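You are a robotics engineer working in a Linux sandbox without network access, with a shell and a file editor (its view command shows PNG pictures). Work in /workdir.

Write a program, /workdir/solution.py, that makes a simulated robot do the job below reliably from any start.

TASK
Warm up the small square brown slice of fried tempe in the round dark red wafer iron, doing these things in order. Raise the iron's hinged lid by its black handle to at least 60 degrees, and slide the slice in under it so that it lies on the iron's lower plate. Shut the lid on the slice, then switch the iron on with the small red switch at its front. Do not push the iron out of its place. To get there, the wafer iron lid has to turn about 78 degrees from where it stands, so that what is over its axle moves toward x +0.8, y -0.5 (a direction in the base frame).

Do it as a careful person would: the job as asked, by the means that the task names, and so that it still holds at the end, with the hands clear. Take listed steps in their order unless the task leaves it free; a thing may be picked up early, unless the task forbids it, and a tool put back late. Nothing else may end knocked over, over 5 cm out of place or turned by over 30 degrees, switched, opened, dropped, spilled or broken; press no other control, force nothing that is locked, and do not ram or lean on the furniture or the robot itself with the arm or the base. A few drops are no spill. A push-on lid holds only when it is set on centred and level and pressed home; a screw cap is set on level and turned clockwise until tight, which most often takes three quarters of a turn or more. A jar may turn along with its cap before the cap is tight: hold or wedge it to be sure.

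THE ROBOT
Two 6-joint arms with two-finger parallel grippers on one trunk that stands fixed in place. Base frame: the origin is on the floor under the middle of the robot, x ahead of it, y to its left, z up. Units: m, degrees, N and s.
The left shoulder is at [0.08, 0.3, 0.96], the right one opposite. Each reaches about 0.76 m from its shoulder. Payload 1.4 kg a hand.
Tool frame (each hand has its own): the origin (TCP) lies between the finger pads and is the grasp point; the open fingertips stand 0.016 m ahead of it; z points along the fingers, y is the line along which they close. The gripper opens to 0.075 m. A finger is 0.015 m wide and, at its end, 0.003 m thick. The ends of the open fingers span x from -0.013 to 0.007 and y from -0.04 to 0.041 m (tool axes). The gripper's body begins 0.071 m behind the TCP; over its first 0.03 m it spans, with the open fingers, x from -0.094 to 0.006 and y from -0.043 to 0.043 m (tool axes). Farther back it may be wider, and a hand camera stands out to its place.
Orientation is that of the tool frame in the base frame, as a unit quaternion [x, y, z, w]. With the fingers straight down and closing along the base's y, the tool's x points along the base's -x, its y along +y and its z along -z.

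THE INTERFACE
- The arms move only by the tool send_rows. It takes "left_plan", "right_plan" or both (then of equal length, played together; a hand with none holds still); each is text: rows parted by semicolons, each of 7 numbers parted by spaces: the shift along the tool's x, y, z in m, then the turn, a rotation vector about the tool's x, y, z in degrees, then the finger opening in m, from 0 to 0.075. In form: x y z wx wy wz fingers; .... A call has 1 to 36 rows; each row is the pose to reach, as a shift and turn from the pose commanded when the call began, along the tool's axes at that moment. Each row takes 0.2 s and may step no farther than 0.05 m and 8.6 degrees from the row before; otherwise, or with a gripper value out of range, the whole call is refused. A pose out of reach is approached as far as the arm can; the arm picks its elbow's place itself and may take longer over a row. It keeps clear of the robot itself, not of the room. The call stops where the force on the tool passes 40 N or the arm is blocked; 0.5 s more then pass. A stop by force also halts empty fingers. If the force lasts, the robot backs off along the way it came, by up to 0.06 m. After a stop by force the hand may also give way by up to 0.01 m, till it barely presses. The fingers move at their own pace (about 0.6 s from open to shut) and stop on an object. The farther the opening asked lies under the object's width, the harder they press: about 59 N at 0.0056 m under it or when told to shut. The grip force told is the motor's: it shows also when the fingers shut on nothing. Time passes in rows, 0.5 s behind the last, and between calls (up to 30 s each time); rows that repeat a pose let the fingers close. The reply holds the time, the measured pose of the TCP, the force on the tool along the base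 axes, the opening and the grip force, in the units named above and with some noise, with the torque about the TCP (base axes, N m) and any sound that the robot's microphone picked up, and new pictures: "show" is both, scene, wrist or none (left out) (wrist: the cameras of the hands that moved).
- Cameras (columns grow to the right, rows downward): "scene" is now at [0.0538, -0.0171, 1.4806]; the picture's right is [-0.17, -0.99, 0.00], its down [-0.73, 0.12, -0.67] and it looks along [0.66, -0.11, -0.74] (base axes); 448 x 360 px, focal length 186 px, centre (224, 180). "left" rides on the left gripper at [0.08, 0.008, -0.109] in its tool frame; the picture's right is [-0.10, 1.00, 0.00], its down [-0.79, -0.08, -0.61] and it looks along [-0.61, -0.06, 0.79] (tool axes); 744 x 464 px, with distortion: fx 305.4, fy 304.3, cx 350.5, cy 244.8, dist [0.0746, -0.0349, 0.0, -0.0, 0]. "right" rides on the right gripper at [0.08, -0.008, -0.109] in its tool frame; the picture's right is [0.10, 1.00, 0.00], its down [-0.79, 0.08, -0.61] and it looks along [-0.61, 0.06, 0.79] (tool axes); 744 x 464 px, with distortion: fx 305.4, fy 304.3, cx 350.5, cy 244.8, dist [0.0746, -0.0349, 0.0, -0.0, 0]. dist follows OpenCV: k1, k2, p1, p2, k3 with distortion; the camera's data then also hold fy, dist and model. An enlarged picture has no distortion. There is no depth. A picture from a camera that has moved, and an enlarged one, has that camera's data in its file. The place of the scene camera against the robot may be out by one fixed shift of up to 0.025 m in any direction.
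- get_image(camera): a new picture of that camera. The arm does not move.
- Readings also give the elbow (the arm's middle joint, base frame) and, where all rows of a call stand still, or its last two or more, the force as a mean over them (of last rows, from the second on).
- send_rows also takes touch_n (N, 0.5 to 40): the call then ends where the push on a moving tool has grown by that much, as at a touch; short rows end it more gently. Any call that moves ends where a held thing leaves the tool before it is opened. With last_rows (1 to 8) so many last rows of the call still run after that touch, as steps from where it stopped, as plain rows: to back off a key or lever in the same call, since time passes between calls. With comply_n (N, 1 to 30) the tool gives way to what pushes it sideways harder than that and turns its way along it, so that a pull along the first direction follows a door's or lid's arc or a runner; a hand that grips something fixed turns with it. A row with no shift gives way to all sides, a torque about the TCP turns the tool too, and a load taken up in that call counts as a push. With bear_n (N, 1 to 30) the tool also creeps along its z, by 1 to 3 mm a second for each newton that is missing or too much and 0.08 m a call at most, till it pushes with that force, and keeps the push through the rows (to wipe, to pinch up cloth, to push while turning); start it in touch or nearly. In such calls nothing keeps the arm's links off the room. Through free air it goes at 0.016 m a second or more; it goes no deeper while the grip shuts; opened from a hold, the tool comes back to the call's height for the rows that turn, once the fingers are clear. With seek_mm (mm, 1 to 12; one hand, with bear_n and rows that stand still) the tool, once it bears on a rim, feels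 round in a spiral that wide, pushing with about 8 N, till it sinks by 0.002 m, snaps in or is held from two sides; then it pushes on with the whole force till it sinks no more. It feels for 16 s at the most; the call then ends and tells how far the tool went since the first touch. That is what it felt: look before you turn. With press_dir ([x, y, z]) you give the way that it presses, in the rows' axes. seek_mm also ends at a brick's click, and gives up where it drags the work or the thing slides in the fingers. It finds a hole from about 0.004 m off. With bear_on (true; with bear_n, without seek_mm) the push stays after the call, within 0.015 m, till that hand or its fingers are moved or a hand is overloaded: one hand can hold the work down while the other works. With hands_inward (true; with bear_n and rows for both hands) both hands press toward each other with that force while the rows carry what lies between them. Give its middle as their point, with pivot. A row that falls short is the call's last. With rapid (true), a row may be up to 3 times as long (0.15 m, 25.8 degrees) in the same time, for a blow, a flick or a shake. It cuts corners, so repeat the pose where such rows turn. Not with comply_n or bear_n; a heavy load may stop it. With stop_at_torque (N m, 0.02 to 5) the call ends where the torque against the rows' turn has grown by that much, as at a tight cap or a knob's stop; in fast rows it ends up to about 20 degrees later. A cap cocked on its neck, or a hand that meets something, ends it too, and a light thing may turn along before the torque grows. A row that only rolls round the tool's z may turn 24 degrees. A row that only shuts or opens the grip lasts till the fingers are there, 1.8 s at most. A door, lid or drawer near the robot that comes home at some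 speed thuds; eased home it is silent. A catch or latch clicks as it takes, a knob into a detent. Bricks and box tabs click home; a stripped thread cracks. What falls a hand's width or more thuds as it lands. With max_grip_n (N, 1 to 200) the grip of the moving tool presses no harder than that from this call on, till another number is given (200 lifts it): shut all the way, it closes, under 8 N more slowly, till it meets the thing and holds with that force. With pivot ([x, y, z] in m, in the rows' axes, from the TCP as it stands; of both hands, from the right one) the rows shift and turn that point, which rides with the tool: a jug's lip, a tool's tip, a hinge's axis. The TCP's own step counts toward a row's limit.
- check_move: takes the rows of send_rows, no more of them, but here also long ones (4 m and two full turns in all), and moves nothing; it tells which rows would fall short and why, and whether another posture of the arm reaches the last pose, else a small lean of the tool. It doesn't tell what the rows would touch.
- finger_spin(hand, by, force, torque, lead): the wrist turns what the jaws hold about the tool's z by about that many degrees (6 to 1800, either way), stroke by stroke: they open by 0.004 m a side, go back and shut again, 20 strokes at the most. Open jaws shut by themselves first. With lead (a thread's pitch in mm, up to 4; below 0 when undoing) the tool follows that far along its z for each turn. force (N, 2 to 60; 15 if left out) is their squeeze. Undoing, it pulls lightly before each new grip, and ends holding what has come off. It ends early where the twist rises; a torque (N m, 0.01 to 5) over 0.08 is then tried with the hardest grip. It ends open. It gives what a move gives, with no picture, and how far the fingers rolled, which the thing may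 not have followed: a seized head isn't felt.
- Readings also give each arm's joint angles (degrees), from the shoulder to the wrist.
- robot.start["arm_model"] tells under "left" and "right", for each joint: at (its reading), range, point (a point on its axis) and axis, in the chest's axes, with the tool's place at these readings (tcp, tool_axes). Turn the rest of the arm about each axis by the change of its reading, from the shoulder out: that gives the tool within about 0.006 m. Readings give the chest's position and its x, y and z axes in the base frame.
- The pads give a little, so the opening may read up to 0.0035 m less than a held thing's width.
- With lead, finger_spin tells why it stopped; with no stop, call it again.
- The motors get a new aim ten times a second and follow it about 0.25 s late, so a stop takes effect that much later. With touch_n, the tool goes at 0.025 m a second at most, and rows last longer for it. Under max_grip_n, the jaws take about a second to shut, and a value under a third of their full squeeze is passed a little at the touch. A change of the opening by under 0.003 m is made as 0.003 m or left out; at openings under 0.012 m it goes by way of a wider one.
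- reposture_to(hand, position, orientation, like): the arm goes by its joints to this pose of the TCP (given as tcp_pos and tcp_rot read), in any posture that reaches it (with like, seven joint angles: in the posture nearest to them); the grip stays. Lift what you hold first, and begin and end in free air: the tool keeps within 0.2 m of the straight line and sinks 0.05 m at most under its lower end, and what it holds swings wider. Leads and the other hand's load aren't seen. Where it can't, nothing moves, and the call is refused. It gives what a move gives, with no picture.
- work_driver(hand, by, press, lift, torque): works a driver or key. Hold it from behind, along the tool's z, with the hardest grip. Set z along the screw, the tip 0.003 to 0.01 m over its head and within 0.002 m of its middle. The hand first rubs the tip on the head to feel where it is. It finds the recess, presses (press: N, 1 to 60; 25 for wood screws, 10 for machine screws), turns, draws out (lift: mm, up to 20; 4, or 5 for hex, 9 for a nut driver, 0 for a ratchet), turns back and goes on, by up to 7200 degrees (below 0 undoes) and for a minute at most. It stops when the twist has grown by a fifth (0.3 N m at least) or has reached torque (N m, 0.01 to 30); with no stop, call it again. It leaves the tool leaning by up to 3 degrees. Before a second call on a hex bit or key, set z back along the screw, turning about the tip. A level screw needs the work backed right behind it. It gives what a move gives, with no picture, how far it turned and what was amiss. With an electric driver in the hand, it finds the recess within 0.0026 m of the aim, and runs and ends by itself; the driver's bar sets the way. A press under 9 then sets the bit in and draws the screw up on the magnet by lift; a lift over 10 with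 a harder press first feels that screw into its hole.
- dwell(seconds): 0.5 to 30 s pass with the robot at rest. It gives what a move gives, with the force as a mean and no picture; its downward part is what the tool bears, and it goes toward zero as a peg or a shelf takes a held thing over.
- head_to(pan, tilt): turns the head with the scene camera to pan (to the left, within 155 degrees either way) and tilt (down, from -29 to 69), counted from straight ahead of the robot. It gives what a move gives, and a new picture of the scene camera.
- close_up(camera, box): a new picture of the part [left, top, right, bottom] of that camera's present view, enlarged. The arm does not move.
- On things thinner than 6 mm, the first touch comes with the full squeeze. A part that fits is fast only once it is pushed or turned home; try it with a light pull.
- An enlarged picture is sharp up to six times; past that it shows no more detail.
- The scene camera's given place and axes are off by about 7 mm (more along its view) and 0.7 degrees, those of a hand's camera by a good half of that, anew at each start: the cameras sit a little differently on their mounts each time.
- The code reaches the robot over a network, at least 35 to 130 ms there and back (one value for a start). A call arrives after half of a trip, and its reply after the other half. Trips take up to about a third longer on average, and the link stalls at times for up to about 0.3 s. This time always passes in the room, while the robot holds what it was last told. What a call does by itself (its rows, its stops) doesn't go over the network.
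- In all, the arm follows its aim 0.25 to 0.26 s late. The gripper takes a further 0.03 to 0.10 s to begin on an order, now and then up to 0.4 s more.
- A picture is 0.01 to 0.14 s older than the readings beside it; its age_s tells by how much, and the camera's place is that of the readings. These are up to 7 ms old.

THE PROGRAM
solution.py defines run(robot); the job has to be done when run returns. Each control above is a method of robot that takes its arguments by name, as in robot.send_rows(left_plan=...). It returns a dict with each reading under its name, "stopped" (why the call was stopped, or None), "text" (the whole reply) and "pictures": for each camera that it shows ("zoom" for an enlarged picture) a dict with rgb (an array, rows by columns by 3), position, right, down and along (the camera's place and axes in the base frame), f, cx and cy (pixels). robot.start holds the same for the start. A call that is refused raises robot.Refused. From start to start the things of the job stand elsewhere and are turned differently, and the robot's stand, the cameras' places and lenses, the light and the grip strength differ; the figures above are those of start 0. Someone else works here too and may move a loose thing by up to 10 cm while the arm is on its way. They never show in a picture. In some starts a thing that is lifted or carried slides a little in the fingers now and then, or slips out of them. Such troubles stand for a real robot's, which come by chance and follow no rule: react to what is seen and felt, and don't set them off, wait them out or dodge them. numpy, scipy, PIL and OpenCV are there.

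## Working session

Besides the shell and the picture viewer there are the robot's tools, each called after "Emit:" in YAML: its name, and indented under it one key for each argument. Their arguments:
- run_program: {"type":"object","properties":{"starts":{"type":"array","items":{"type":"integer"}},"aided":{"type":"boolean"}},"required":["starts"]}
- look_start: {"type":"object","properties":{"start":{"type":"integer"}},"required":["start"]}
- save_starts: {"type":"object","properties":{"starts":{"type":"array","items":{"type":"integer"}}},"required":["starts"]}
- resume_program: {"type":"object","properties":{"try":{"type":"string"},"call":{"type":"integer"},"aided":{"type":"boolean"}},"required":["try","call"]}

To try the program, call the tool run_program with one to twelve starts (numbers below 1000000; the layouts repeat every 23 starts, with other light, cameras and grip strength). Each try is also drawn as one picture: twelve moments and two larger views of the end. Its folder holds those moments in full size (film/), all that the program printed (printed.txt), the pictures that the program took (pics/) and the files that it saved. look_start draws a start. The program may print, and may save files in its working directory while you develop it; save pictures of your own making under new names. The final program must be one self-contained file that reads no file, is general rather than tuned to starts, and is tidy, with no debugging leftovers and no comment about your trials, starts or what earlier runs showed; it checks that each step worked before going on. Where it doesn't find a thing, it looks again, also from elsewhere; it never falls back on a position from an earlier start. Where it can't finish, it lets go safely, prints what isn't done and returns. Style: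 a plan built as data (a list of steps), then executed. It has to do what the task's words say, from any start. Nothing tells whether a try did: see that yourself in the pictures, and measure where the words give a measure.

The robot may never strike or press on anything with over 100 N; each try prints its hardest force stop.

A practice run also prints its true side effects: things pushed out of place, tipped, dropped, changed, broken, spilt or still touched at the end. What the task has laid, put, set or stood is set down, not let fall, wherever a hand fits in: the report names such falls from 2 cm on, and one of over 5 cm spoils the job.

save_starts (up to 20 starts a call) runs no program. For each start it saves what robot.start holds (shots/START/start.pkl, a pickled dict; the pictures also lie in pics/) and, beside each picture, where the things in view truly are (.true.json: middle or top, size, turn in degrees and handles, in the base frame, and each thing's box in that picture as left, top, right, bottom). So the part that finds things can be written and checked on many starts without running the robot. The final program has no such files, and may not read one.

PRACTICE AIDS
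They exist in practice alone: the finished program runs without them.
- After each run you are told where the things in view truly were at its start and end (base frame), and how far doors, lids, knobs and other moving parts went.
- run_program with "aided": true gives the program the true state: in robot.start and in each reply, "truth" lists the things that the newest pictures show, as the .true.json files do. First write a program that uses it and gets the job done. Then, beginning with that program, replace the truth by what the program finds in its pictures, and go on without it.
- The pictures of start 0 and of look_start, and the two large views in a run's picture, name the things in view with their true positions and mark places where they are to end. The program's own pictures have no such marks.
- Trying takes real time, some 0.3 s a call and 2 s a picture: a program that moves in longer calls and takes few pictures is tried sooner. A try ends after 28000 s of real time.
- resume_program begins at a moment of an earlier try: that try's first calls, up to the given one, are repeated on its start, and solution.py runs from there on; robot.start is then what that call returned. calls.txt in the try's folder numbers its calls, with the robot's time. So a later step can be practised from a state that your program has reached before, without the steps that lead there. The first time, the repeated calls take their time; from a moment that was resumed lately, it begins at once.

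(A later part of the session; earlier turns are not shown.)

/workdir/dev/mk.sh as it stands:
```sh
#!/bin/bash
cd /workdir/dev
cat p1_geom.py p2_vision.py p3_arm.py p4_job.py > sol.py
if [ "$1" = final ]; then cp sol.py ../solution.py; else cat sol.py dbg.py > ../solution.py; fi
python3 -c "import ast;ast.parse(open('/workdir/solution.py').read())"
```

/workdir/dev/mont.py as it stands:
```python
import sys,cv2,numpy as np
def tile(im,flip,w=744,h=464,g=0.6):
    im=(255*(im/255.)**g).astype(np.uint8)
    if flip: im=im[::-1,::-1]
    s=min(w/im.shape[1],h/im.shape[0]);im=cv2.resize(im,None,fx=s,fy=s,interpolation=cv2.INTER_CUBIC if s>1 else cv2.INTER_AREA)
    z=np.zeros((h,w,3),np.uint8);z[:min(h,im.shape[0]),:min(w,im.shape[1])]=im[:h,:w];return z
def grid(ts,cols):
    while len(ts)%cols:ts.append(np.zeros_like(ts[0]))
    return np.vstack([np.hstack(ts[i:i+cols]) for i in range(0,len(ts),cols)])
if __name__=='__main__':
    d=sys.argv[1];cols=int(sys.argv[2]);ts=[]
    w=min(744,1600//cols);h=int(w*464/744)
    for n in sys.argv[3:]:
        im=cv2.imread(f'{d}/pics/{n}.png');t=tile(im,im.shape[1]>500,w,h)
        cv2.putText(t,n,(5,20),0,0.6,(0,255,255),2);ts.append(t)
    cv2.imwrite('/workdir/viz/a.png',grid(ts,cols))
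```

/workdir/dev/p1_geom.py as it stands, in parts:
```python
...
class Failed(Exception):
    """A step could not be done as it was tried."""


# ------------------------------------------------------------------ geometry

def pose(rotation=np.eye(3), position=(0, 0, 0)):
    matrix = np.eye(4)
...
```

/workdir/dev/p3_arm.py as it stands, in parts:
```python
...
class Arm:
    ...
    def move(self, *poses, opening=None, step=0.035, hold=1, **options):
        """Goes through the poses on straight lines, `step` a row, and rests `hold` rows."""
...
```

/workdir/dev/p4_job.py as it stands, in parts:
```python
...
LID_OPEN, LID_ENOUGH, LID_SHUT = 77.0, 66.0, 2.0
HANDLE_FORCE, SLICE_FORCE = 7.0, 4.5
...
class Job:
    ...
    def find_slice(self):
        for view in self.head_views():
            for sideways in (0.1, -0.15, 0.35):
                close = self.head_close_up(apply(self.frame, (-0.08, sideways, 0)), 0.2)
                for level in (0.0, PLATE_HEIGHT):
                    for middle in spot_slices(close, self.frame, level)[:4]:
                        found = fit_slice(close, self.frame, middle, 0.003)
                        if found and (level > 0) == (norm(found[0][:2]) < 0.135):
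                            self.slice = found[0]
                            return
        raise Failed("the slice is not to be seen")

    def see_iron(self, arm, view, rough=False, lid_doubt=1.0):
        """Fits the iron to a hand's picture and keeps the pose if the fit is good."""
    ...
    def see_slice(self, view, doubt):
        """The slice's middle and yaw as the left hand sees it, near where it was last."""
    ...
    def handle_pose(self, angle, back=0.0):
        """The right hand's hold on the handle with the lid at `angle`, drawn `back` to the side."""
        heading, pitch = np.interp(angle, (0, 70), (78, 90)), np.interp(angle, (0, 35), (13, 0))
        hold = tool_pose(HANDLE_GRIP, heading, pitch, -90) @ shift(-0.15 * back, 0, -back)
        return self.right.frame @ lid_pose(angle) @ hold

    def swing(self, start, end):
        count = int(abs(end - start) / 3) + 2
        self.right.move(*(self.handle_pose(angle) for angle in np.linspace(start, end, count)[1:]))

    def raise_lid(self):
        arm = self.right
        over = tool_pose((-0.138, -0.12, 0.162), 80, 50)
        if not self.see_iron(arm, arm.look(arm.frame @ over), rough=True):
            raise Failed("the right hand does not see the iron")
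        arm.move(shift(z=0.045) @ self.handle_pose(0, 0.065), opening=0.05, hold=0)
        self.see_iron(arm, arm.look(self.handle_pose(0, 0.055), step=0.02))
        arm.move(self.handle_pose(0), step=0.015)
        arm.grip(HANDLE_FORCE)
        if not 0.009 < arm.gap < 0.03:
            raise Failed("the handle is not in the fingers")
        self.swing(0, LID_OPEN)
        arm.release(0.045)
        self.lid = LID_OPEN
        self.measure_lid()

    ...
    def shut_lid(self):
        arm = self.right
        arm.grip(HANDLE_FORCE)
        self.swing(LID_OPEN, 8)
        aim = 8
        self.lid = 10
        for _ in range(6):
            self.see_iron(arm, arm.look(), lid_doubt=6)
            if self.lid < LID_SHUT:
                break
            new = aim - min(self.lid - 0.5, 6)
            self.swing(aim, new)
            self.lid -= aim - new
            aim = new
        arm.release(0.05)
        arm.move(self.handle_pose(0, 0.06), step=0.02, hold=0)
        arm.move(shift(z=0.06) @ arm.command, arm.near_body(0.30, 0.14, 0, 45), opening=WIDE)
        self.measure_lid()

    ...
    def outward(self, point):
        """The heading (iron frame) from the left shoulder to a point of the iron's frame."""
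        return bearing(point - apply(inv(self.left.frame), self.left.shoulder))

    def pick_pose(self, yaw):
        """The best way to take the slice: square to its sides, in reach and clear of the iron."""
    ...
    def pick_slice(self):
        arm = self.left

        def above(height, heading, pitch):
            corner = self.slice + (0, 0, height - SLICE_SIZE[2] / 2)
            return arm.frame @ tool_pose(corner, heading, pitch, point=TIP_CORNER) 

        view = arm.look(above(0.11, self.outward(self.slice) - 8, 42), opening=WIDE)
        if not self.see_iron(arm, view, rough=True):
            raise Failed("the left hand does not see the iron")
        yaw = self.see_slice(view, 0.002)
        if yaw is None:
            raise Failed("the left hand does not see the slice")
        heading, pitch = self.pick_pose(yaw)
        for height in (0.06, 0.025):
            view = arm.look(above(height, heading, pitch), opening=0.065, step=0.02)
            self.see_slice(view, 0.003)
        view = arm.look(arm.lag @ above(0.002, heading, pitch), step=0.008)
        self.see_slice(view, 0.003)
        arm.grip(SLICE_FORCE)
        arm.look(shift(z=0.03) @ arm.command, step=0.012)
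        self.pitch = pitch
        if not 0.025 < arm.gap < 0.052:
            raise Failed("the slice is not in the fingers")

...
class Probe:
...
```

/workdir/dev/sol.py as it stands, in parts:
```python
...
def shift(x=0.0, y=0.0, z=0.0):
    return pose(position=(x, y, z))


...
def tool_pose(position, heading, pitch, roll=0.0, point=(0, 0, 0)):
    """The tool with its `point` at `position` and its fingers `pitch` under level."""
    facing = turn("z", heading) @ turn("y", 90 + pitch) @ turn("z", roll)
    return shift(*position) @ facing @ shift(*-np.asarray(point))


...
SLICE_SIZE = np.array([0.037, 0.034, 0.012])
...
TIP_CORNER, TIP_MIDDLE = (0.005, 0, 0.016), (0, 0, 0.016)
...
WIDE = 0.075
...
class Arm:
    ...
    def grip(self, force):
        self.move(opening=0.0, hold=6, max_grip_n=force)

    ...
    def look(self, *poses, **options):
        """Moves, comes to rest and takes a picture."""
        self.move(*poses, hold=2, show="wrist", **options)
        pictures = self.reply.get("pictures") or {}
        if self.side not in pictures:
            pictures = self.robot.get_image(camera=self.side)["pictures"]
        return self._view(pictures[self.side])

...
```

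Emit:
run_program:
  starts: [0]
  aided: true

```text
start 0: the program ran to its end; ended at 29 s after 12 calls; force stops 0; side effects: wafer iron lid is still touched; picture: runs/008_start0/film.png
truly, at the start (base frame, m): wafer iron lid middle [0.528, -0.146, 0.952], turned to -0.0 degrees (shut 0.0, open 100.0); fried tempe slice middle [0.524, 0.061, 0.874], turned -76.0 degrees; wafer iron switch middle [0.43, -0.06, 0.897], turned to -12.0 degrees (shut -12.0, open 12.0); batter jug middle [0.489, -0.435, 0.918], turned -152.0 degrees; sauce bowl middle [0.533, 0.363, 0.897], turned -92.0 degrees; electric wafer iron middle [0.532, -0.148, 0.901], turned -122.0 degrees; enamel milk cup middle [0.518, 0.485, 0.906], turned -92.0 degrees
truly, at the end (base frame, m): wafer iron lid middle [0.548, -0.159, 1.013], turned to 33.3 degrees (shut 0.0, open 100.0); fried tempe slice middle [0.524, 0.061, 0.874], turned -76.0 degrees; wafer iron top [0.531, -0.148, 0.925], turned -122.0 degrees; wafer iron switch middle [0.43, -0.06, 0.897], turned to -12.0 degrees (shut -12.0, open 12.0); sauce bowl middle [0.533, 0.363, 0.897], turned -92.0 degrees; electric wafer iron middle [0.532, -0.148, 0.901], turned -122.0 degrees; enamel milk cup middle [0.518, 0.485, 0.906], turned -92.0 degrees; batter jug middle [0.489, -0.435, 0.918], turned -152.0 degrees; peanut mill crank middle [0.761, 0.092, 0.989], turned to 0.0 degrees (shut 0.0, open 360.0); electric wafer iron cord middle [0.789, -0.329, 0.963]
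truly, parts that move: wafer iron lid turns from 0 (shut) to 100 (open) degrees: -0 at the start, -0 to 33.3 on the way, 33.3 at the end; wafer iron switch turns from -12 (shut) to 12 (open) degrees: -12 at the start, -12 to -12 on the way, -12 at the end; peanut mill crank turns from 0 (shut) to 360 (open) degrees: 0 at the start, 0 to 0 on the way, 0 at the end
ed [-17.5  -1.1  -4.2] true-read rot [-2.  -1.3 -1.2] pos [1.1 3.  1.8]
    iron@7 share 0.88 n 189 lid -0.0 tcp [-129.  -122.4  182.4] moved [-35.7  15.5  -3.1] true-read rot [-2.  -1.3 -1.1] pos [1.2 2.7 1.8]
    iron@7 share 0.89 n 187 lid -0.0 tcp [-129.4 -122.   182.4] moved [ -2.1 -20.1  -5.2] true-read rot [-2.1 -1.3 -1.2] pos [1.1 3.3 1.8]
#8 t18.4 r n14 [0.3526, -0.1184, 1.0188] F [-1.0, 0.3, 3.0] o 0.0499 0.1 q [ 32 -33 162 -27  75 -90]   |lid -0.0 sw -12.0 sl [0.524, 0.061, 0.874]
#9 t20.0 r n5 [0.3601, -0.1131, 0.9701] F [-0.4, 0.5, 2.0] o 0.0499 0.0 q [ 32 -16 169 -50  76 -90]  left_mean force: [2.88, -0.94, 2.56] right_mean force: [-0.81, 0.56, 2.52]  |lid -0.0 sw -12.0 sl [0.524, 0.061, 0.874]
    iron@9 share 0.69 n 82 lid 0.1 tcp [-166.5  -59.5  107. ] moved [-8.1  1.9  5.4] true-read rot [-1.6 -0.9 -1.9] pos [-1.4  6.   4.9]
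#10 t21.9 r n5 [0.4067, -0.0857, 0.9474] F [-2.6, -0.2, 2.2] o 0.0499 0.0 q [ 31   5 159 -61  74 -91]   |lid -0.0 sw -12.0 sl [0.524, 0.061, 0.874]
#11 t25.7 r n6 [0.408, -0.0846, 0.9497] F [-2.2, -2.0, 0.2] o 0.0221 6.8 q [ 32   5 159 -61  75 -91]  left_mean force: [2.69, -0.4, 2.21] right_mean force: [-1.97, -1.01, 0.89]  |lid 0.1 sw -12.0 sl [0.524, 0.061, 0.874]
#12 t29.3 r n27 [0.4508, -0.1114, 1.0852] F [0.1, 0.8, 0.3] o 0.0161 6.2 q [ 15 -11 136 -30  50 -57] stopped in row 12 (right hand): the held thing left the tool; the commanded pose is now the measured one stopped in row 12 (right hand): the held thing left the tool; the commanded pose is now the measured one  |lid 33.3 sw -12.0 sl [0.524, 0.061, 0.874]
Traceback (most recent call last):
  File "solution.py", line 902, in run
    try: _run(_Spy(robot))
         ~~~~^^^^^^^^^^^^^
  File "solution.py", line 836, in run
    step()
    ~~~~^^
  File "solution.py", line 897, in g
    print('>', n); return f(*a, **k)
                          ~^^^^^^^^^
  File "solution.py", line 702, in raise_lid
    self.swing(0, LID_OPEN)
    ~~~~~~~~~~^^^^^^^^^^^^^
  File "solution.py", line 689, in swing
    self.right.move(*(self.handle_pose(angle) for angle in np.linspace(start, end, count)[1:]))
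    ~~~~~~~~~~~~~~~^^^^^^^^^^^^^^^^^^^^^^^^^^^^^^^^^^^^^^^^^^^^^^^^^^^^^^^^^^^^^^^^^^^^^^^^^^^^
  File "solution.py", line 555, in move
    raise Failed(f"the {self.side} arm fell short: {self.reply['stopped'] or 'out of reach'}")
<run_path>.Failed: the right arm fell short: stopped in row 12 (right hand): the held thing left the tool; the commanded pose is now the measured one
```

```bash
cd /workdir/dev; python3 - <<'E'
s=open('p4_job.py').read()
s=s.replace("""        self.swing(0, LID_OPEN)
""","""        for a, b in ((0, 12), (12, 24), (24, 40), (40, LID_OPEN)):
            self.swing(a, b)
""")
s=s.replace("""        self.swing(LID_OPEN, 8)
""","""        for a, b in ((LID_OPEN, 40), (40, 24), (24, 8)):
            self.swing(a, b)
""")
open('p4_job.py','w').write(s)
E
./mk.sh
```

```text
(no output)
```

Emit:
run_program:
  starts: [0]
  aided: true

```text
start 0: the program ran to its end; ended at 31 s after 14 calls; force stops 0; side effects: wafer iron lid is still touched; picture: runs/009_start0/film.png
truly, at the start (base frame, m): wafer iron lid middle [0.528, -0.146, 0.952], turned to -0.0 degrees (shut 0.0, open 100.0); fried tempe slice middle [0.524, 0.061, 0.874], turned -76.0 degrees; wafer iron switch middle [0.43, -0.06, 0.897], turned to -12.0 degrees (shut -12.0, open 12.0); batter jug middle [0.489, -0.435, 0.918], turned -152.0 degrees; sauce bowl middle [0.533, 0.363, 0.897], turned -92.0 degrees; electric wafer iron middle [0.532, -0.148, 0.901], turned -122.0 degrees; enamel milk cup middle [0.518, 0.485, 0.906], turned -92.0 degrees
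truly, at the end (base frame, m): wafer iron lid middle [0.546, -0.157, 1.01], turned to 31.0 degrees (shut 0.0, open 100.0); fried tempe slice middle [0.524, 0.061, 0.874], turned -76.0 degrees; wafer iron switch middle [0.43, -0.06, 0.897], turned to -12.0 degrees (shut -12.0, open 12.0); electric wafer iron middle [0.532, -0.148, 0.901], turned -122.0 degrees; sauce bowl middle [0.533, 0.363, 0.897], turned -92.0 degrees; enamel milk cup middle [0.518, 0.485, 0.906], turned -92.0 degrees; batter jug middle [0.489, -0.435, 0.918], turned -152.0 degrees; peanut mill crank middle [0.761, 0.092, 0.989], turned to 0.0 degrees (shut 0.0, open 360.0); electric wafer iron cord middle [0.789, -0.329, 0.963]
truly, parts that move: wafer iron lid turns from 0 (shut) to 100 (open) degrees: -0 at the start, -0 to 31 on the way, 31 at the end; wafer iron switch turns from -12 (shut) to 12 (open) degrees: -12 at the start, -12 to -12 on the way, -12 at the end; peanut mill crank turns from 0 (shut) to 360 (open) degrees: 0 at the start, 0 to 0 on the way, 0 at the end
oved [ -3.8 -18.8  -4.8] true-read rot [-2.3 -1.3 -1.7] pos [0.3 5.1 2.1]
#8 t18.2 r n14 [0.3526, -0.12, 1.0188] F [-2.0, -0.1, 3.6] o 0.0499 0.1 q [ 31 -33 163 -27  74 -91]   |lid -0.0 sw -12.0 sl [0.524, 0.061, 0.874]
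#9 t19.8 r n5 [0.3607, -0.1142, 0.9704] F [-0.2, 0.5, 1.2] o 0.0499 0.0 q [ 31 -16 169 -50  74 -91]  left_mean force: [2.94, -0.44, 2.54] right_mean force: [0.05, 0.14, 2.81]  |lid -0.0 sw -12.0 sl [0.524, 0.061, 0.874]
    iron@9 share 0.74 n 88 lid 0.1 tcp [-165.1  -60.3  107.6] moved [-6.7  0.5  5.7] true-read rot [-1.6 -0.9 -2. ] pos [-1.2  5.7  5.2]
#10 t21.7 r n5 [0.4067, -0.085, 0.9465] F [-4.6, -1.9, 3.2] o 0.0499 0.1 q [ 32   5 159 -61  74 -91]   |lid -0.0 sw -12.0 sl [0.524, 0.061, 0.874]
#11 t25.5 r n6 [0.4075, -0.0842, 0.9495] F [-0.9, -0.3, 1.5] o 0.0219 6.4 q [ 31   6 159 -62  74 -92]  left_mean force: [2.68, -0.07, 2.28] right_mean force: [-1.78, -0.7, 0.6]  |lid -0.0 sw -12.0 sl [0.524, 0.061, 0.874]
#12 t27.3 r n6 [0.4116, -0.0878, 0.9878] F [-0.3, 1.8, -4.4] o 0.0221 7.1 q [ 27  -6 154 -44  66 -81]   |lid 8.6 sw -12.0 sl [0.524, 0.061, 0.874]
#13 t29.1 r n6 [0.4235, -0.0953, 1.0316] F [-3.5, 0.1, -3.5] o 0.0214 2.7 q [ 21 -11 146 -34  56 -68]   |lid 18.9 sw -12.0 sl [0.524, 0.061, 0.874]
#14 t31.2 r n7 [0.4451, -0.1074, 1.078] F [-0.8, 0.2, -0.5] o 0.0166 4.2 q [ 16 -12 138 -31  51 -59] stopped in row 4 (right hand): the held thing left the tool; the commanded pose is now the measured one stopped in row 4 (right hand): the held thing left the tool; the commanded pose is now the measured one  |lid 31.0 sw -12.0 sl [0.524, 0.061, 0.874]
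Traceback (most recent call last):
  File "solution.py", line 904, in run
    try: _run(_Spy(robot))
         ~~~~^^^^^^^^^^^^^
  File "solution.py", line 838, in run
    step()
    ~~~~^^
  File "solution.py", line 899, in g
    print('>', n); return f(*a, **k)
                          ~^^^^^^^^^
  File "solution.py", line 703, in raise_lid
    self.swing(a, b)
    ~~~~~~~~~~^^^^^^
  File "solution.py", line 689, in swing
    self.right.move(*(self.handle_pose(angle) for angle in np.linspace(start, end, count)[1:]))
    ~~~~~~~~~~~~~~~^^^^^^^^^^^^^^^^^^^^^^^^^^^^^^^^^^^^^^^^^^^^^^^^^^^^^^^^^^^^^^^^^^^^^^^^^^^^
  File "solution.py", line 555, in move
    raise Failed(f"the {self.side} arm fell short: {self.reply['stopped'] or 'out of reach'}")
<run_path>.Failed: the right arm fell short: stopped in row 4 (right hand): the held thing left the tool; the commanded pose is now the measured one
```

```bash
cd /workdir; ls runs/009_start0 runs/009_start0/film runs/009_start0/pics | head -60; cat runs/009_start0/calls.txt | cut -c1-200 | tail -5; grep -n "^#" runs/005_start0/printed.txt | cut -c1-220 | tail -22
```

```text
runs/009_start0:
calls.txt
film
film.png
log.pkl
pics
printed.txt
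solution.py

runs/009_start0/film:
00_0s.png
01_6s.png
02_6s.png
03_14s.png
04_14s.png
05_20s.png
06_20s.png
07_26s.png
08_26s.png
09_31s.png
10_31s.png
11_31s.png

runs/009_start0/pics:
000_left.json
000_left.png
000_right.json
000_right.png
000_scene.json
000_scene.png
001_zoom.json
001_zoom.png
002_zoom.json
002_zoom.png
004_left.json
004_left.png
007_right.json
007_right.png
008_right.json
008_right.png
011_right.json
011_right.png
10 21.7 s send_rows
11 25.5 s send_rows
12 27.3 s send_rows
13 29.1 s send_rows
14 31.2 s send_rows
```

View /workdir/runs/009_start0/film.png

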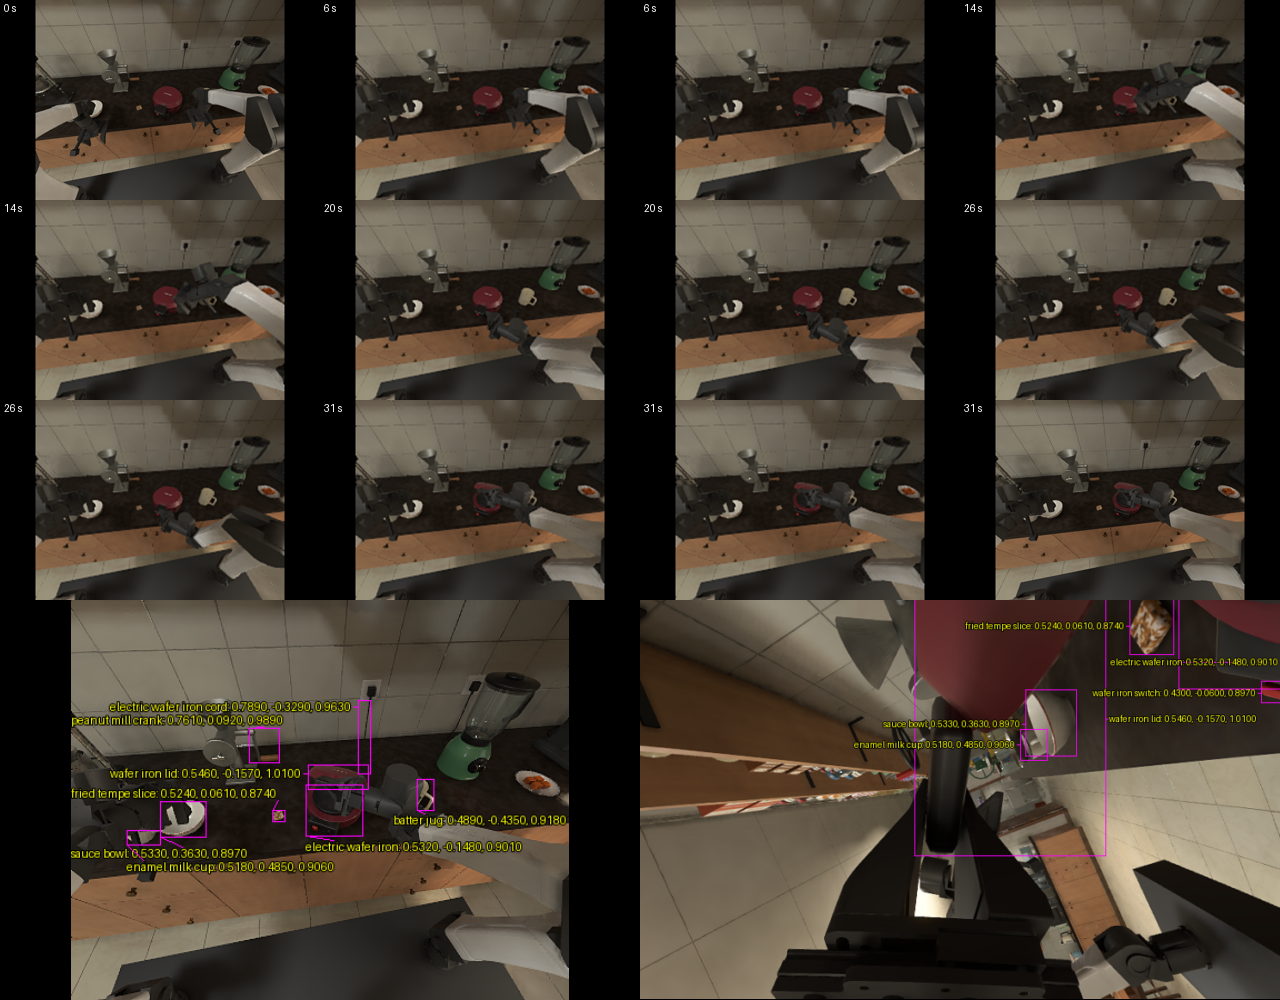

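```bash
cd /workdir/dev; python3 - <<'E'
s=open('p3_arm.py').read()
s=s.replace("""                raise Failed(f"the {self.side} arm fell short: {self.reply['stopped'] or 'out of reach'}")""","""                why = self.reply["stopped"] or "out of reach"
                raise (Slipped if "left the tool" in why else Failed)(f"the {self.side} arm fell short: {why}")""")
open('p3_arm.py','w').write(s)
s=open('p1_geom.py').read()
s=s.replace('''    """A step could not be done as it was tried."""
''','''    """A step could not be done as it was tried."""


class Slipped(Failed):
    """A move ended early because the fingers closed further on what they held."""
''')
open('p1_geom.py','w').write(s)
s=open('p4_job.py').read()
s=s.replace("""        for a, b in ((0, 12), (12, 24), (24, 40), (40, LID_OPEN)):
            self.swing(a, b)
""","""        self.swing(0, LID_OPEN)
""")
s=s.replace("""        for a, b in ((LID_OPEN, 40), (40, 24), (24, 8)):
            self.swing(a, b)
""","""        self.swing(LID_OPEN, 8)
""")
s=s.replace("""        count = int(abs(end - start) / 3) + 2
        self.right.move(*(self.handle_pose(angle) for angle in np.linspace(start, end, count)[1:]))
""","""        arm = self.right
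        for _ in range(4):
            try:
                angles = np.linspace(start, end, int(abs(end - start) / 3) + 2)[1:]
                return arm.move(*(self.handle_pose(angle) for angle in angles))
            except Slipped:
                start = min(range(100), key=lambda angle: norm((self.handle_pose(angle) - arm.tool)[:3, 3]))
""")
open('p4_job.py','w').write(s)
E
./mk.sh
```

```text
(no output)
```

Emit:
run_program:
  starts: [0]
  aided: true

```text
start 0: the program ran to its end; ended at 40 s after 18 calls; force stops 0; side effects: none; picture: runs/010_start0/film.png
truly, at the start (base frame, m): wafer iron lid middle [0.528, -0.146, 0.952], turned to -0.0 degrees (shut 0.0, open 100.0); fried tempe slice middle [0.524, 0.061, 0.874], turned -76.0 degrees; wafer iron switch middle [0.43, -0.06, 0.897], turned to -12.0 degrees (shut -12.0, open 12.0); batter jug middle [0.489, -0.435, 0.918], turned -152.0 degrees; sauce bowl middle [0.533, 0.363, 0.897], turned -92.0 degrees; electric wafer iron middle [0.532, -0.148, 0.901], turned -122.0 degrees; enamel milk cup middle [0.518, 0.485, 0.906], turned -92.0 degrees
truly, at the end (base frame, m): wafer iron lid middle [0.611, -0.199, 1.056], turned to 76.9 degrees (shut 0.0, open 100.0); fried tempe slice middle [0.524, 0.061, 0.874], turned -76.0 degrees; wafer iron top [0.531, -0.147, 0.925], turned -122.0 degrees; wafer iron switch middle [0.43, -0.06, 0.897], turned to -12.0 degrees (shut -12.0, open 12.0); peanut mill crank middle [0.761, 0.092, 0.989], turned to 0.0 degrees (shut 0.0, open 360.0); electric wafer iron middle [0.532, -0.148, 0.901], turned -122.0 degrees; sauce bowl middle [0.533, 0.363, 0.897], turned -92.0 degrees; electric wafer iron cord middle [0.789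, -0.329, 0.963]; batter jug middle [0.489, -0.435, 0.918], turned -152.0 degrees; electric wafer iron plug middle [0.964, -0.397, 1.108], turned -92.0 degrees
truly, parts that move: wafer iron lid turns from 0 (shut) to 100 (open) degrees: -0 at the start, -0 to 76.9 on the way, 76.9 at the end; wafer iron switch turns from -12 (shut) to 12 (open) degrees: -12 at the start, -12 to -12 on the way, -12 at the end; peanut mill crank turns from 0 (shut) to 360 (open) degrees: 0 at the start, 0 to 0 on the way, 0 at the end
rue-read rot [-1.7 -0.9 -2. ] pos [-1.2  6.   5.2]
#10 t22.0 r n5 [0.4062, -0.0851, 0.947] F [-3.3, -1.2, 2.4] o 0.0499 0.1 q [ 32   5 159 -60  74 -91]   |lid -0.0 sw -12.0 sl [0.524, 0.061, 0.874]
#11 t25.8 r n6 [0.408, -0.0843, 0.9494] F [-0.4, 0.6, 1.5] o 0.0221 6.4 q [ 32   6 159 -61  74 -92]  left_mean force: [2.61, -0.57, 2.3] right_mean force: [-1.2, 0.11, 0.18]  |lid 0.0 sw -12.0 sl [0.524, 0.061, 0.874]
#12 t29.4 r n27 [0.4485, -0.1094, 1.0812] F [1.0, 0.7, 0.1] o 0.0163 4.3 q [ 16 -11 137 -31  50 -58] stopped in row 12 (right hand): the held thing left the tool; the commanded pose is now the measured one stopped in row 12 (right hand): the held thing left the tool; the commanded pose is now the measured one  |lid 32.1 sw -12.0 sl [0.524, 0.061, 0.874]
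#13 t33.5 r n17 [0.5836, -0.1956, 1.184] F [-7.1, -0.5, -0.5] o 0.0163 3.5 q [ -5  19  82 -15  26  -9]   |lid 76.9 sw -12.0 sl [0.524, 0.061, 0.874]
#14 t34.9 r n3 [0.5875, -0.1966, 1.1786] F [-4.2, 0.3, -0.6] o 0.0453 0.0 q [ -5  20  82 -15  26  -9]  left_mean force: [0.2, -0.53, 0.18] right_mean force: [-5.39, 0.46, -1.8]  |lid 76.9 sw -12.0 sl [0.524, 0.061, 0.874]
> measure_lid
    iron@15 share 0.93 n 575 lid 75.9 tcp [-0.7 -0.4  1. ] moved [-0.7 -0.4  1. ] true-read rot [-0.1  0.9 -0.5] pos [ -8.1   6.8 -20.6]
> pick_slice
#16 t38.0 l n10 [0.5266, 0.0614, 1.0095] F [-4.6, 1.6, -2.1] o 0.075 0.0 q [25 22 83 26 83 -6]  left_mean force: [-4.36, 2.35, -2.2] right_mean force: [-3.92, 0.41, -1.38]  |lid 76.9 sw -12.0 sl [0.524, 0.061, 0.874]
    iron@16 share 0.79 n 220 lid 76.7 tcp [-116.4  183.9  122.5] moved [5.4 3.  9.9] true-read rot [ 2.6  3.2 -1.8] pos [  6.2   9.  -19. ]
    iron@16 share 0.79 n 219 lid 76.7 tcp [-116.4  183.9  122.5] moved [23.5  9.5  3.1] true-read rot [ 2.6  3.2 -1.8] pos [  6.1   8.9 -19. ]
    iron@16 share 0.79 n 221 lid 76.7 tcp [-116.4  184.   122.5] moved [-31.  -17.    5.9] true-read rot [ 2.6  3.2 -1.9] pos [  6.3   9.  -19. ]
    slice@17 [-95.4 168.4  -2.1] -> None 
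    slice@18 [-112.7  176.8   -2.1] -> None 
Traceback (most recent call last):
  File "solution.py", line 912, in run
    try: _run(_Spy(robot))
         ~~~~^^^^^^^^^^^^^
  File "solution.py", line 846, in run
    step()
    ~~~~^^
  File "solution.py", line 907, in g
    print('>', n); return f(*a, **k)
                          ~^^^^^^^^^
  File "solution.py", line 775, in pick_slice
    raise Failed("the left hand does not see the slice")
<run_path>.Failed: the left hand does not see the slice
```

```bash
cd /workdir; ls runs/010_start0/pics | grep png | tr '\n' ' '; python3 dev/mont.py runs/010_start0 2 $(ls runs/010_start0/pics | grep png | sed 's/.png//' | tail -4)
```

```text
000_left.png 000_right.png 000_scene.png 001_zoom.png 002_zoom.png 004_left.png 007_right.png 008_right.png 011_right.png 020_zoom.png 021_left.png 022_zoom.png 024_zoom.png 
```

View /workdir/viz/a.png

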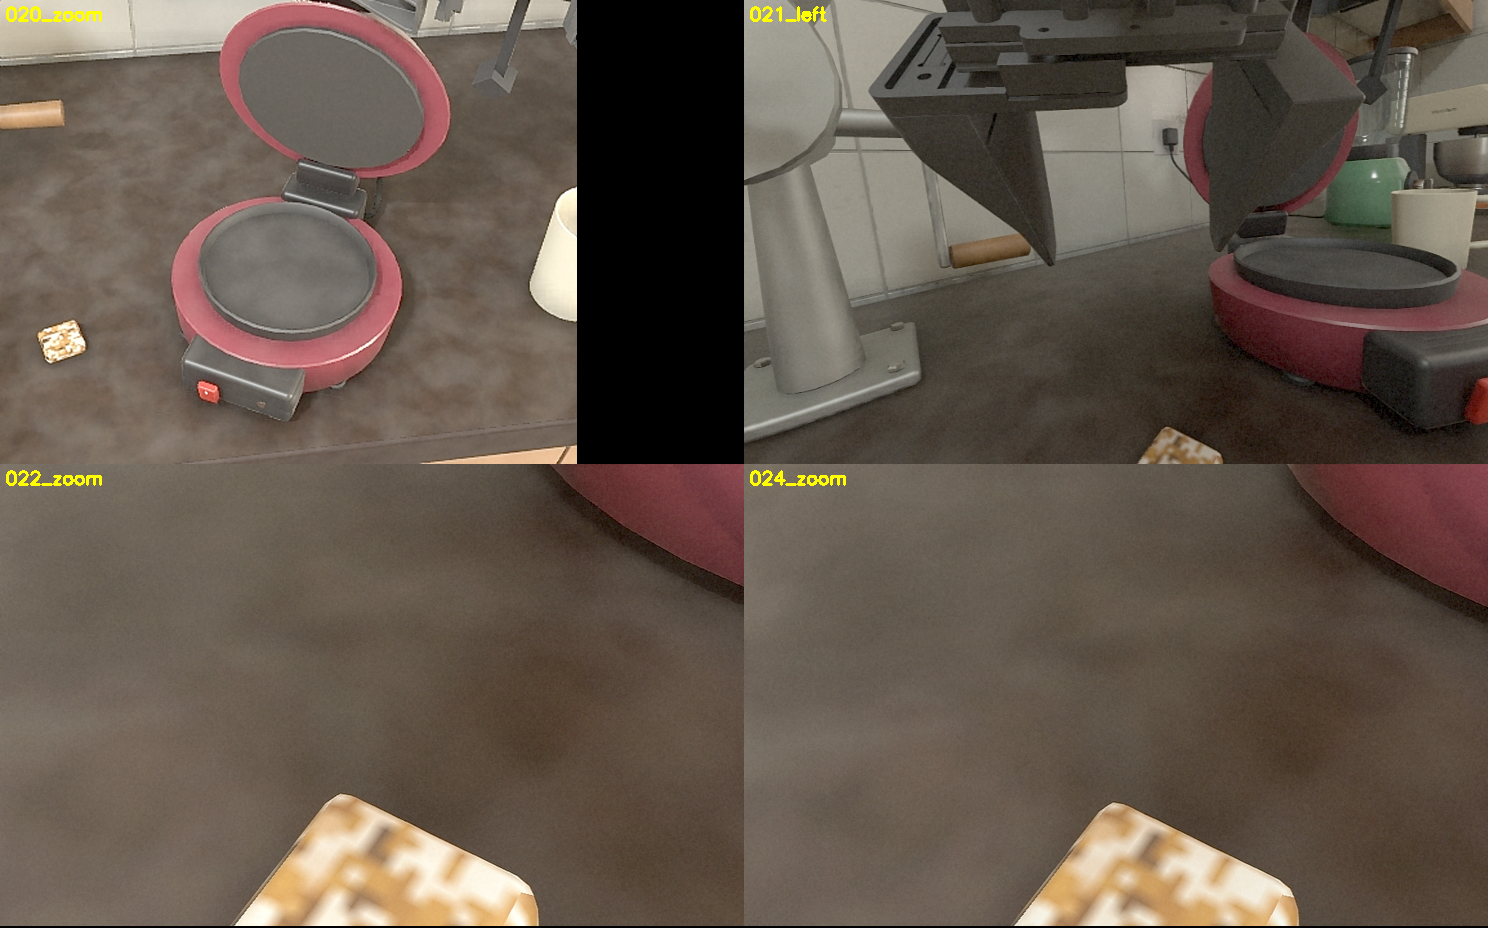

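```bash
cd /workdir/dev; python3 - <<'E'
s=open('p4_job.py').read()
old=s[s.index("        def above(height, heading, pitch):"):s.index("        arm.grip(SLICE_FORCE)")]
new='''        def above(back, heading, pitch, height=0.0):
            corner = self.slice + (0, 0, height - SLICE_SIZE[2] / 2)
            return arm.frame @ tool_pose(corner, heading, pitch, point=TIP_CORNER) @ shift(z=-back)

        view = arm.look(above(0.13, self.outward(self.slice) - 8, 50, 0.01), opening=WIDE)
        if not self.see_iron(arm, view, rough=True):
            raise Failed("the left hand does not see the iron")
        yaw = self.see_slice(view, 0.002)
        if yaw is None:
            raise Failed("the left hand does not see the slice")
        heading, pitch = self.pick_pose(yaw)
        for back, height in ((0.06, 0.015), (0.02, 0.012)):
            view = arm.look(above(back, heading, pitch, height), opening=0.065, step=0.02)
            self.see_iron(Probe(arm), view)
            self.see_slice(view, 0.003)
        view = arm.look(arm.lag @ above(0, heading, pitch, 0.002), step=0.008)
        self.see_slice(view, 0.003)
'''
s=s.replace(old,new)
s=s.replace("self.slice = found[0]\n                            return\n","self.slice = np.r_[found[0][:2], level + SLICE_SIZE[2] / 2]\n                            return\n")
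open('p4_job.py','w').write(s)
E
./mk.sh
```

```text
(no output)
```

Emit:
run_program:
  starts: [0]
  aided: true

```text
start 0: the program ran to its end; ended at 117 s after 57 calls; force stops 0; side effects: none; picture: runs/011_start0/film.png
truly, at the start (base frame, m): wafer iron lid middle [0.528, -0.146, 0.952], turned to -0.0 degrees (shut 0.0, open 100.0); fried tempe slice middle [0.524, 0.061, 0.874], turned -76.0 degrees; wafer iron switch middle [0.43, -0.06, 0.897], turned to -12.0 degrees (shut -12.0, open 12.0); batter jug middle [0.489, -0.435, 0.918], turned -152.0 degrees; sauce bowl middle [0.533, 0.363, 0.897], turned -92.0 degrees; electric wafer iron middle [0.532, -0.148, 0.901], turned -122.0 degrees; enamel milk cup middle [0.518, 0.485, 0.906], turned -92.0 degrees
truly, at the end (base frame, m): wafer iron lid middle [0.528, -0.146, 0.952], turned to 0.1 degrees (shut 0.0, open 100.0); wafer iron switch middle [0.431, -0.06, 0.899], turned to 12.0 degrees (shut -12.0, open 12.0); sauce bowl middle [0.533, 0.363, 0.897], turned -92.0 degrees; batter jug middle [0.489, -0.435, 0.918], turned -152.0 degrees; enamel milk cup middle [0.518, 0.485, 0.906], turned -92.0 degrees; electric wafer iron middle [0.532, -0.148, 0.901], turned -123.0 degrees; peanut mill crank middle [0.761, 0.092, 0.989], turned to 0.0 degrees (shut 0.0, open 360.0); electric wafer iron cord middle [0.789, -0.329, 0.963]
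truly, parts that move: wafer iron lid turns from 0 (shut) to 100 (open) degrees: -0 at the start, -0 to 77 on the way, 0.1 at the end; wafer iron switch turns from -12 (shut) to 12 (open) degrees: -12 at the start, -12 to 12 on the way, 12 at the end; peanut mill crank turns from 0 (shut) to 360 (open) degrees: 0 at the start, 0 to 0 on the way, 0 at the end
l [0.534, -0.154, 0.93]
    iron@49 share 0.76 n 216 lid -0.4 tcp [-176.    18.4   48.8] moved [ 1.8 -1.7  1.2] true-read rot [ 6.7  3.  -2.1] pos [ 16.3   4.7 -19.7]
#50 t103.7 l n5 [0.3899, -0.0443, 0.9277] F [-3.1, 2.5, 1.4] o 0.0 18.0 q [ 58  21 136 -48 110 -80]  left_mean force: [-3.33, 3.22, 1.89] right_mean force: [-1.8, 1.42, -2.04]  |lid 0.1 sw -12.0 sl [0.534, -0.154, 0.93]
    iron@50 share 0.60 n 156 lid -0.3 tcp [-162.3   22.    39.6] moved [ 1.7 -1.   0.7] true-read rot [ 8.3  3.4 -2.7] pos [ 16.6   3.5 -20.1]
#51 t105.5 l n5 [0.3982, -0.0505, 0.9337] F [-2.1, 2.2, 0.3] o 0.0 17.9 q [ 58  22 134 -48 110 -79]  left_mean force: [-2.86, 3.54, 1.65] right_mean force: [-1.42, 0.86, -2.31]  |lid 0.1 sw -12.0 sl [0.534, -0.154, 0.93]
    iron@51 share 0.66 n 165 lid -0.5 tcp [-162.2   22.7   39.9] moved [0.1 0.7 0.3] true-read rot [ 8.2  3.7 -3.1] pos [ 17.    4.  -19.8]
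#52 t107.1 l n4 [0.4004, -0.0507, 0.9348] F [-5.0, 5.8, 2.4] o 0.0 17.3 q [ 57  22 133 -48 110 -80]  left_mean force: [-5.96, 6.52, 1.84] right_mean force: [-1.64, 1.25, -2.42]  |lid 0.2 sw -11.4 sl [0.534, -0.154, 0.93]
    iron@52 share 0.64 n 162 lid -0.5 tcp [-151.5   20.6   44.8] moved [-0.2  0.3  0.6] true-read rot [ 8.   3.6 -2.7] pos [ 16.6   2.7 -20.9]
#53 t108.6 l n3 [0.4036, -0.0523, 0.9343] F [-4.3, 5.3, 3.1] o 0.0 17.2 q [ 57  23 132 -48 110 -80]  left_mean force: [-6.75, 6.54, 4.12] right_mean force: [-1.61, 0.84, -2.12] heard: click  |lid -0.0 sw 11.9 sl [0.534, -0.154, 0.93]
    iron@53 share 0.60 n 151 lid -0.7 tcp [-147.9   20.9   45.3] moved [ 1.3 -0.3  0.3] true-read rot [ 7.7  3.7 -2.6] pos [ 17.6   1.1 -21.5]
#54 t110.1 l n3 [0.4038, -0.0513, 0.9253] F [-6.9, 7.4, 2.0] o 0.0 17.7 q [ 57  24 132 -47 110 -80]  left_mean force: [-7.71, 7.37, 1.5] right_mean force: [-1.46, 1.18, -2.26]  |lid 0.2 sw 12.0 sl [0.534, -0.154, 0.93]
    iron@54 share 0.49 n 111 lid -0.3 tcp [-146.4   20.4   44.5] moved [-0.7 -1.1  0.4] true-read rot [ 8.4  3.3 -1.9] pos [ 15.3   1.5 -21.8]
#55 t112.1 l n6 [0.364, -0.0295, 0.9226] F [2.0, -2.1, -1.5] o 0.0 17.6 q [ 61  18 143 -53 113 -78]  left_mean force: [2.61, -2.99, -2.13] right_mean force: [-1.44, 0.99, -2.1]  |lid 0.1 sw 12.0 sl [0.534, -0.154, 0.93]
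    iron@55 share 0.56 n 152 lid -0.5 tcp [-190.4   24.1   33.8] moved [ 2.1  2.  -4.6] true-read rot [ 6.1  3.  -2.4] pos [ 19.9   5.7 -20.8]
#56 t116.6 l n18 [0.3886, 0.3, 1.0582] F [-4.1, -2.5, -5.4] o 0.0 17.6 q [ -8 -19 114  38  69 -19]   |lid 0.1 sw 12.0 sl [0.534, -0.154, 0.93]
```

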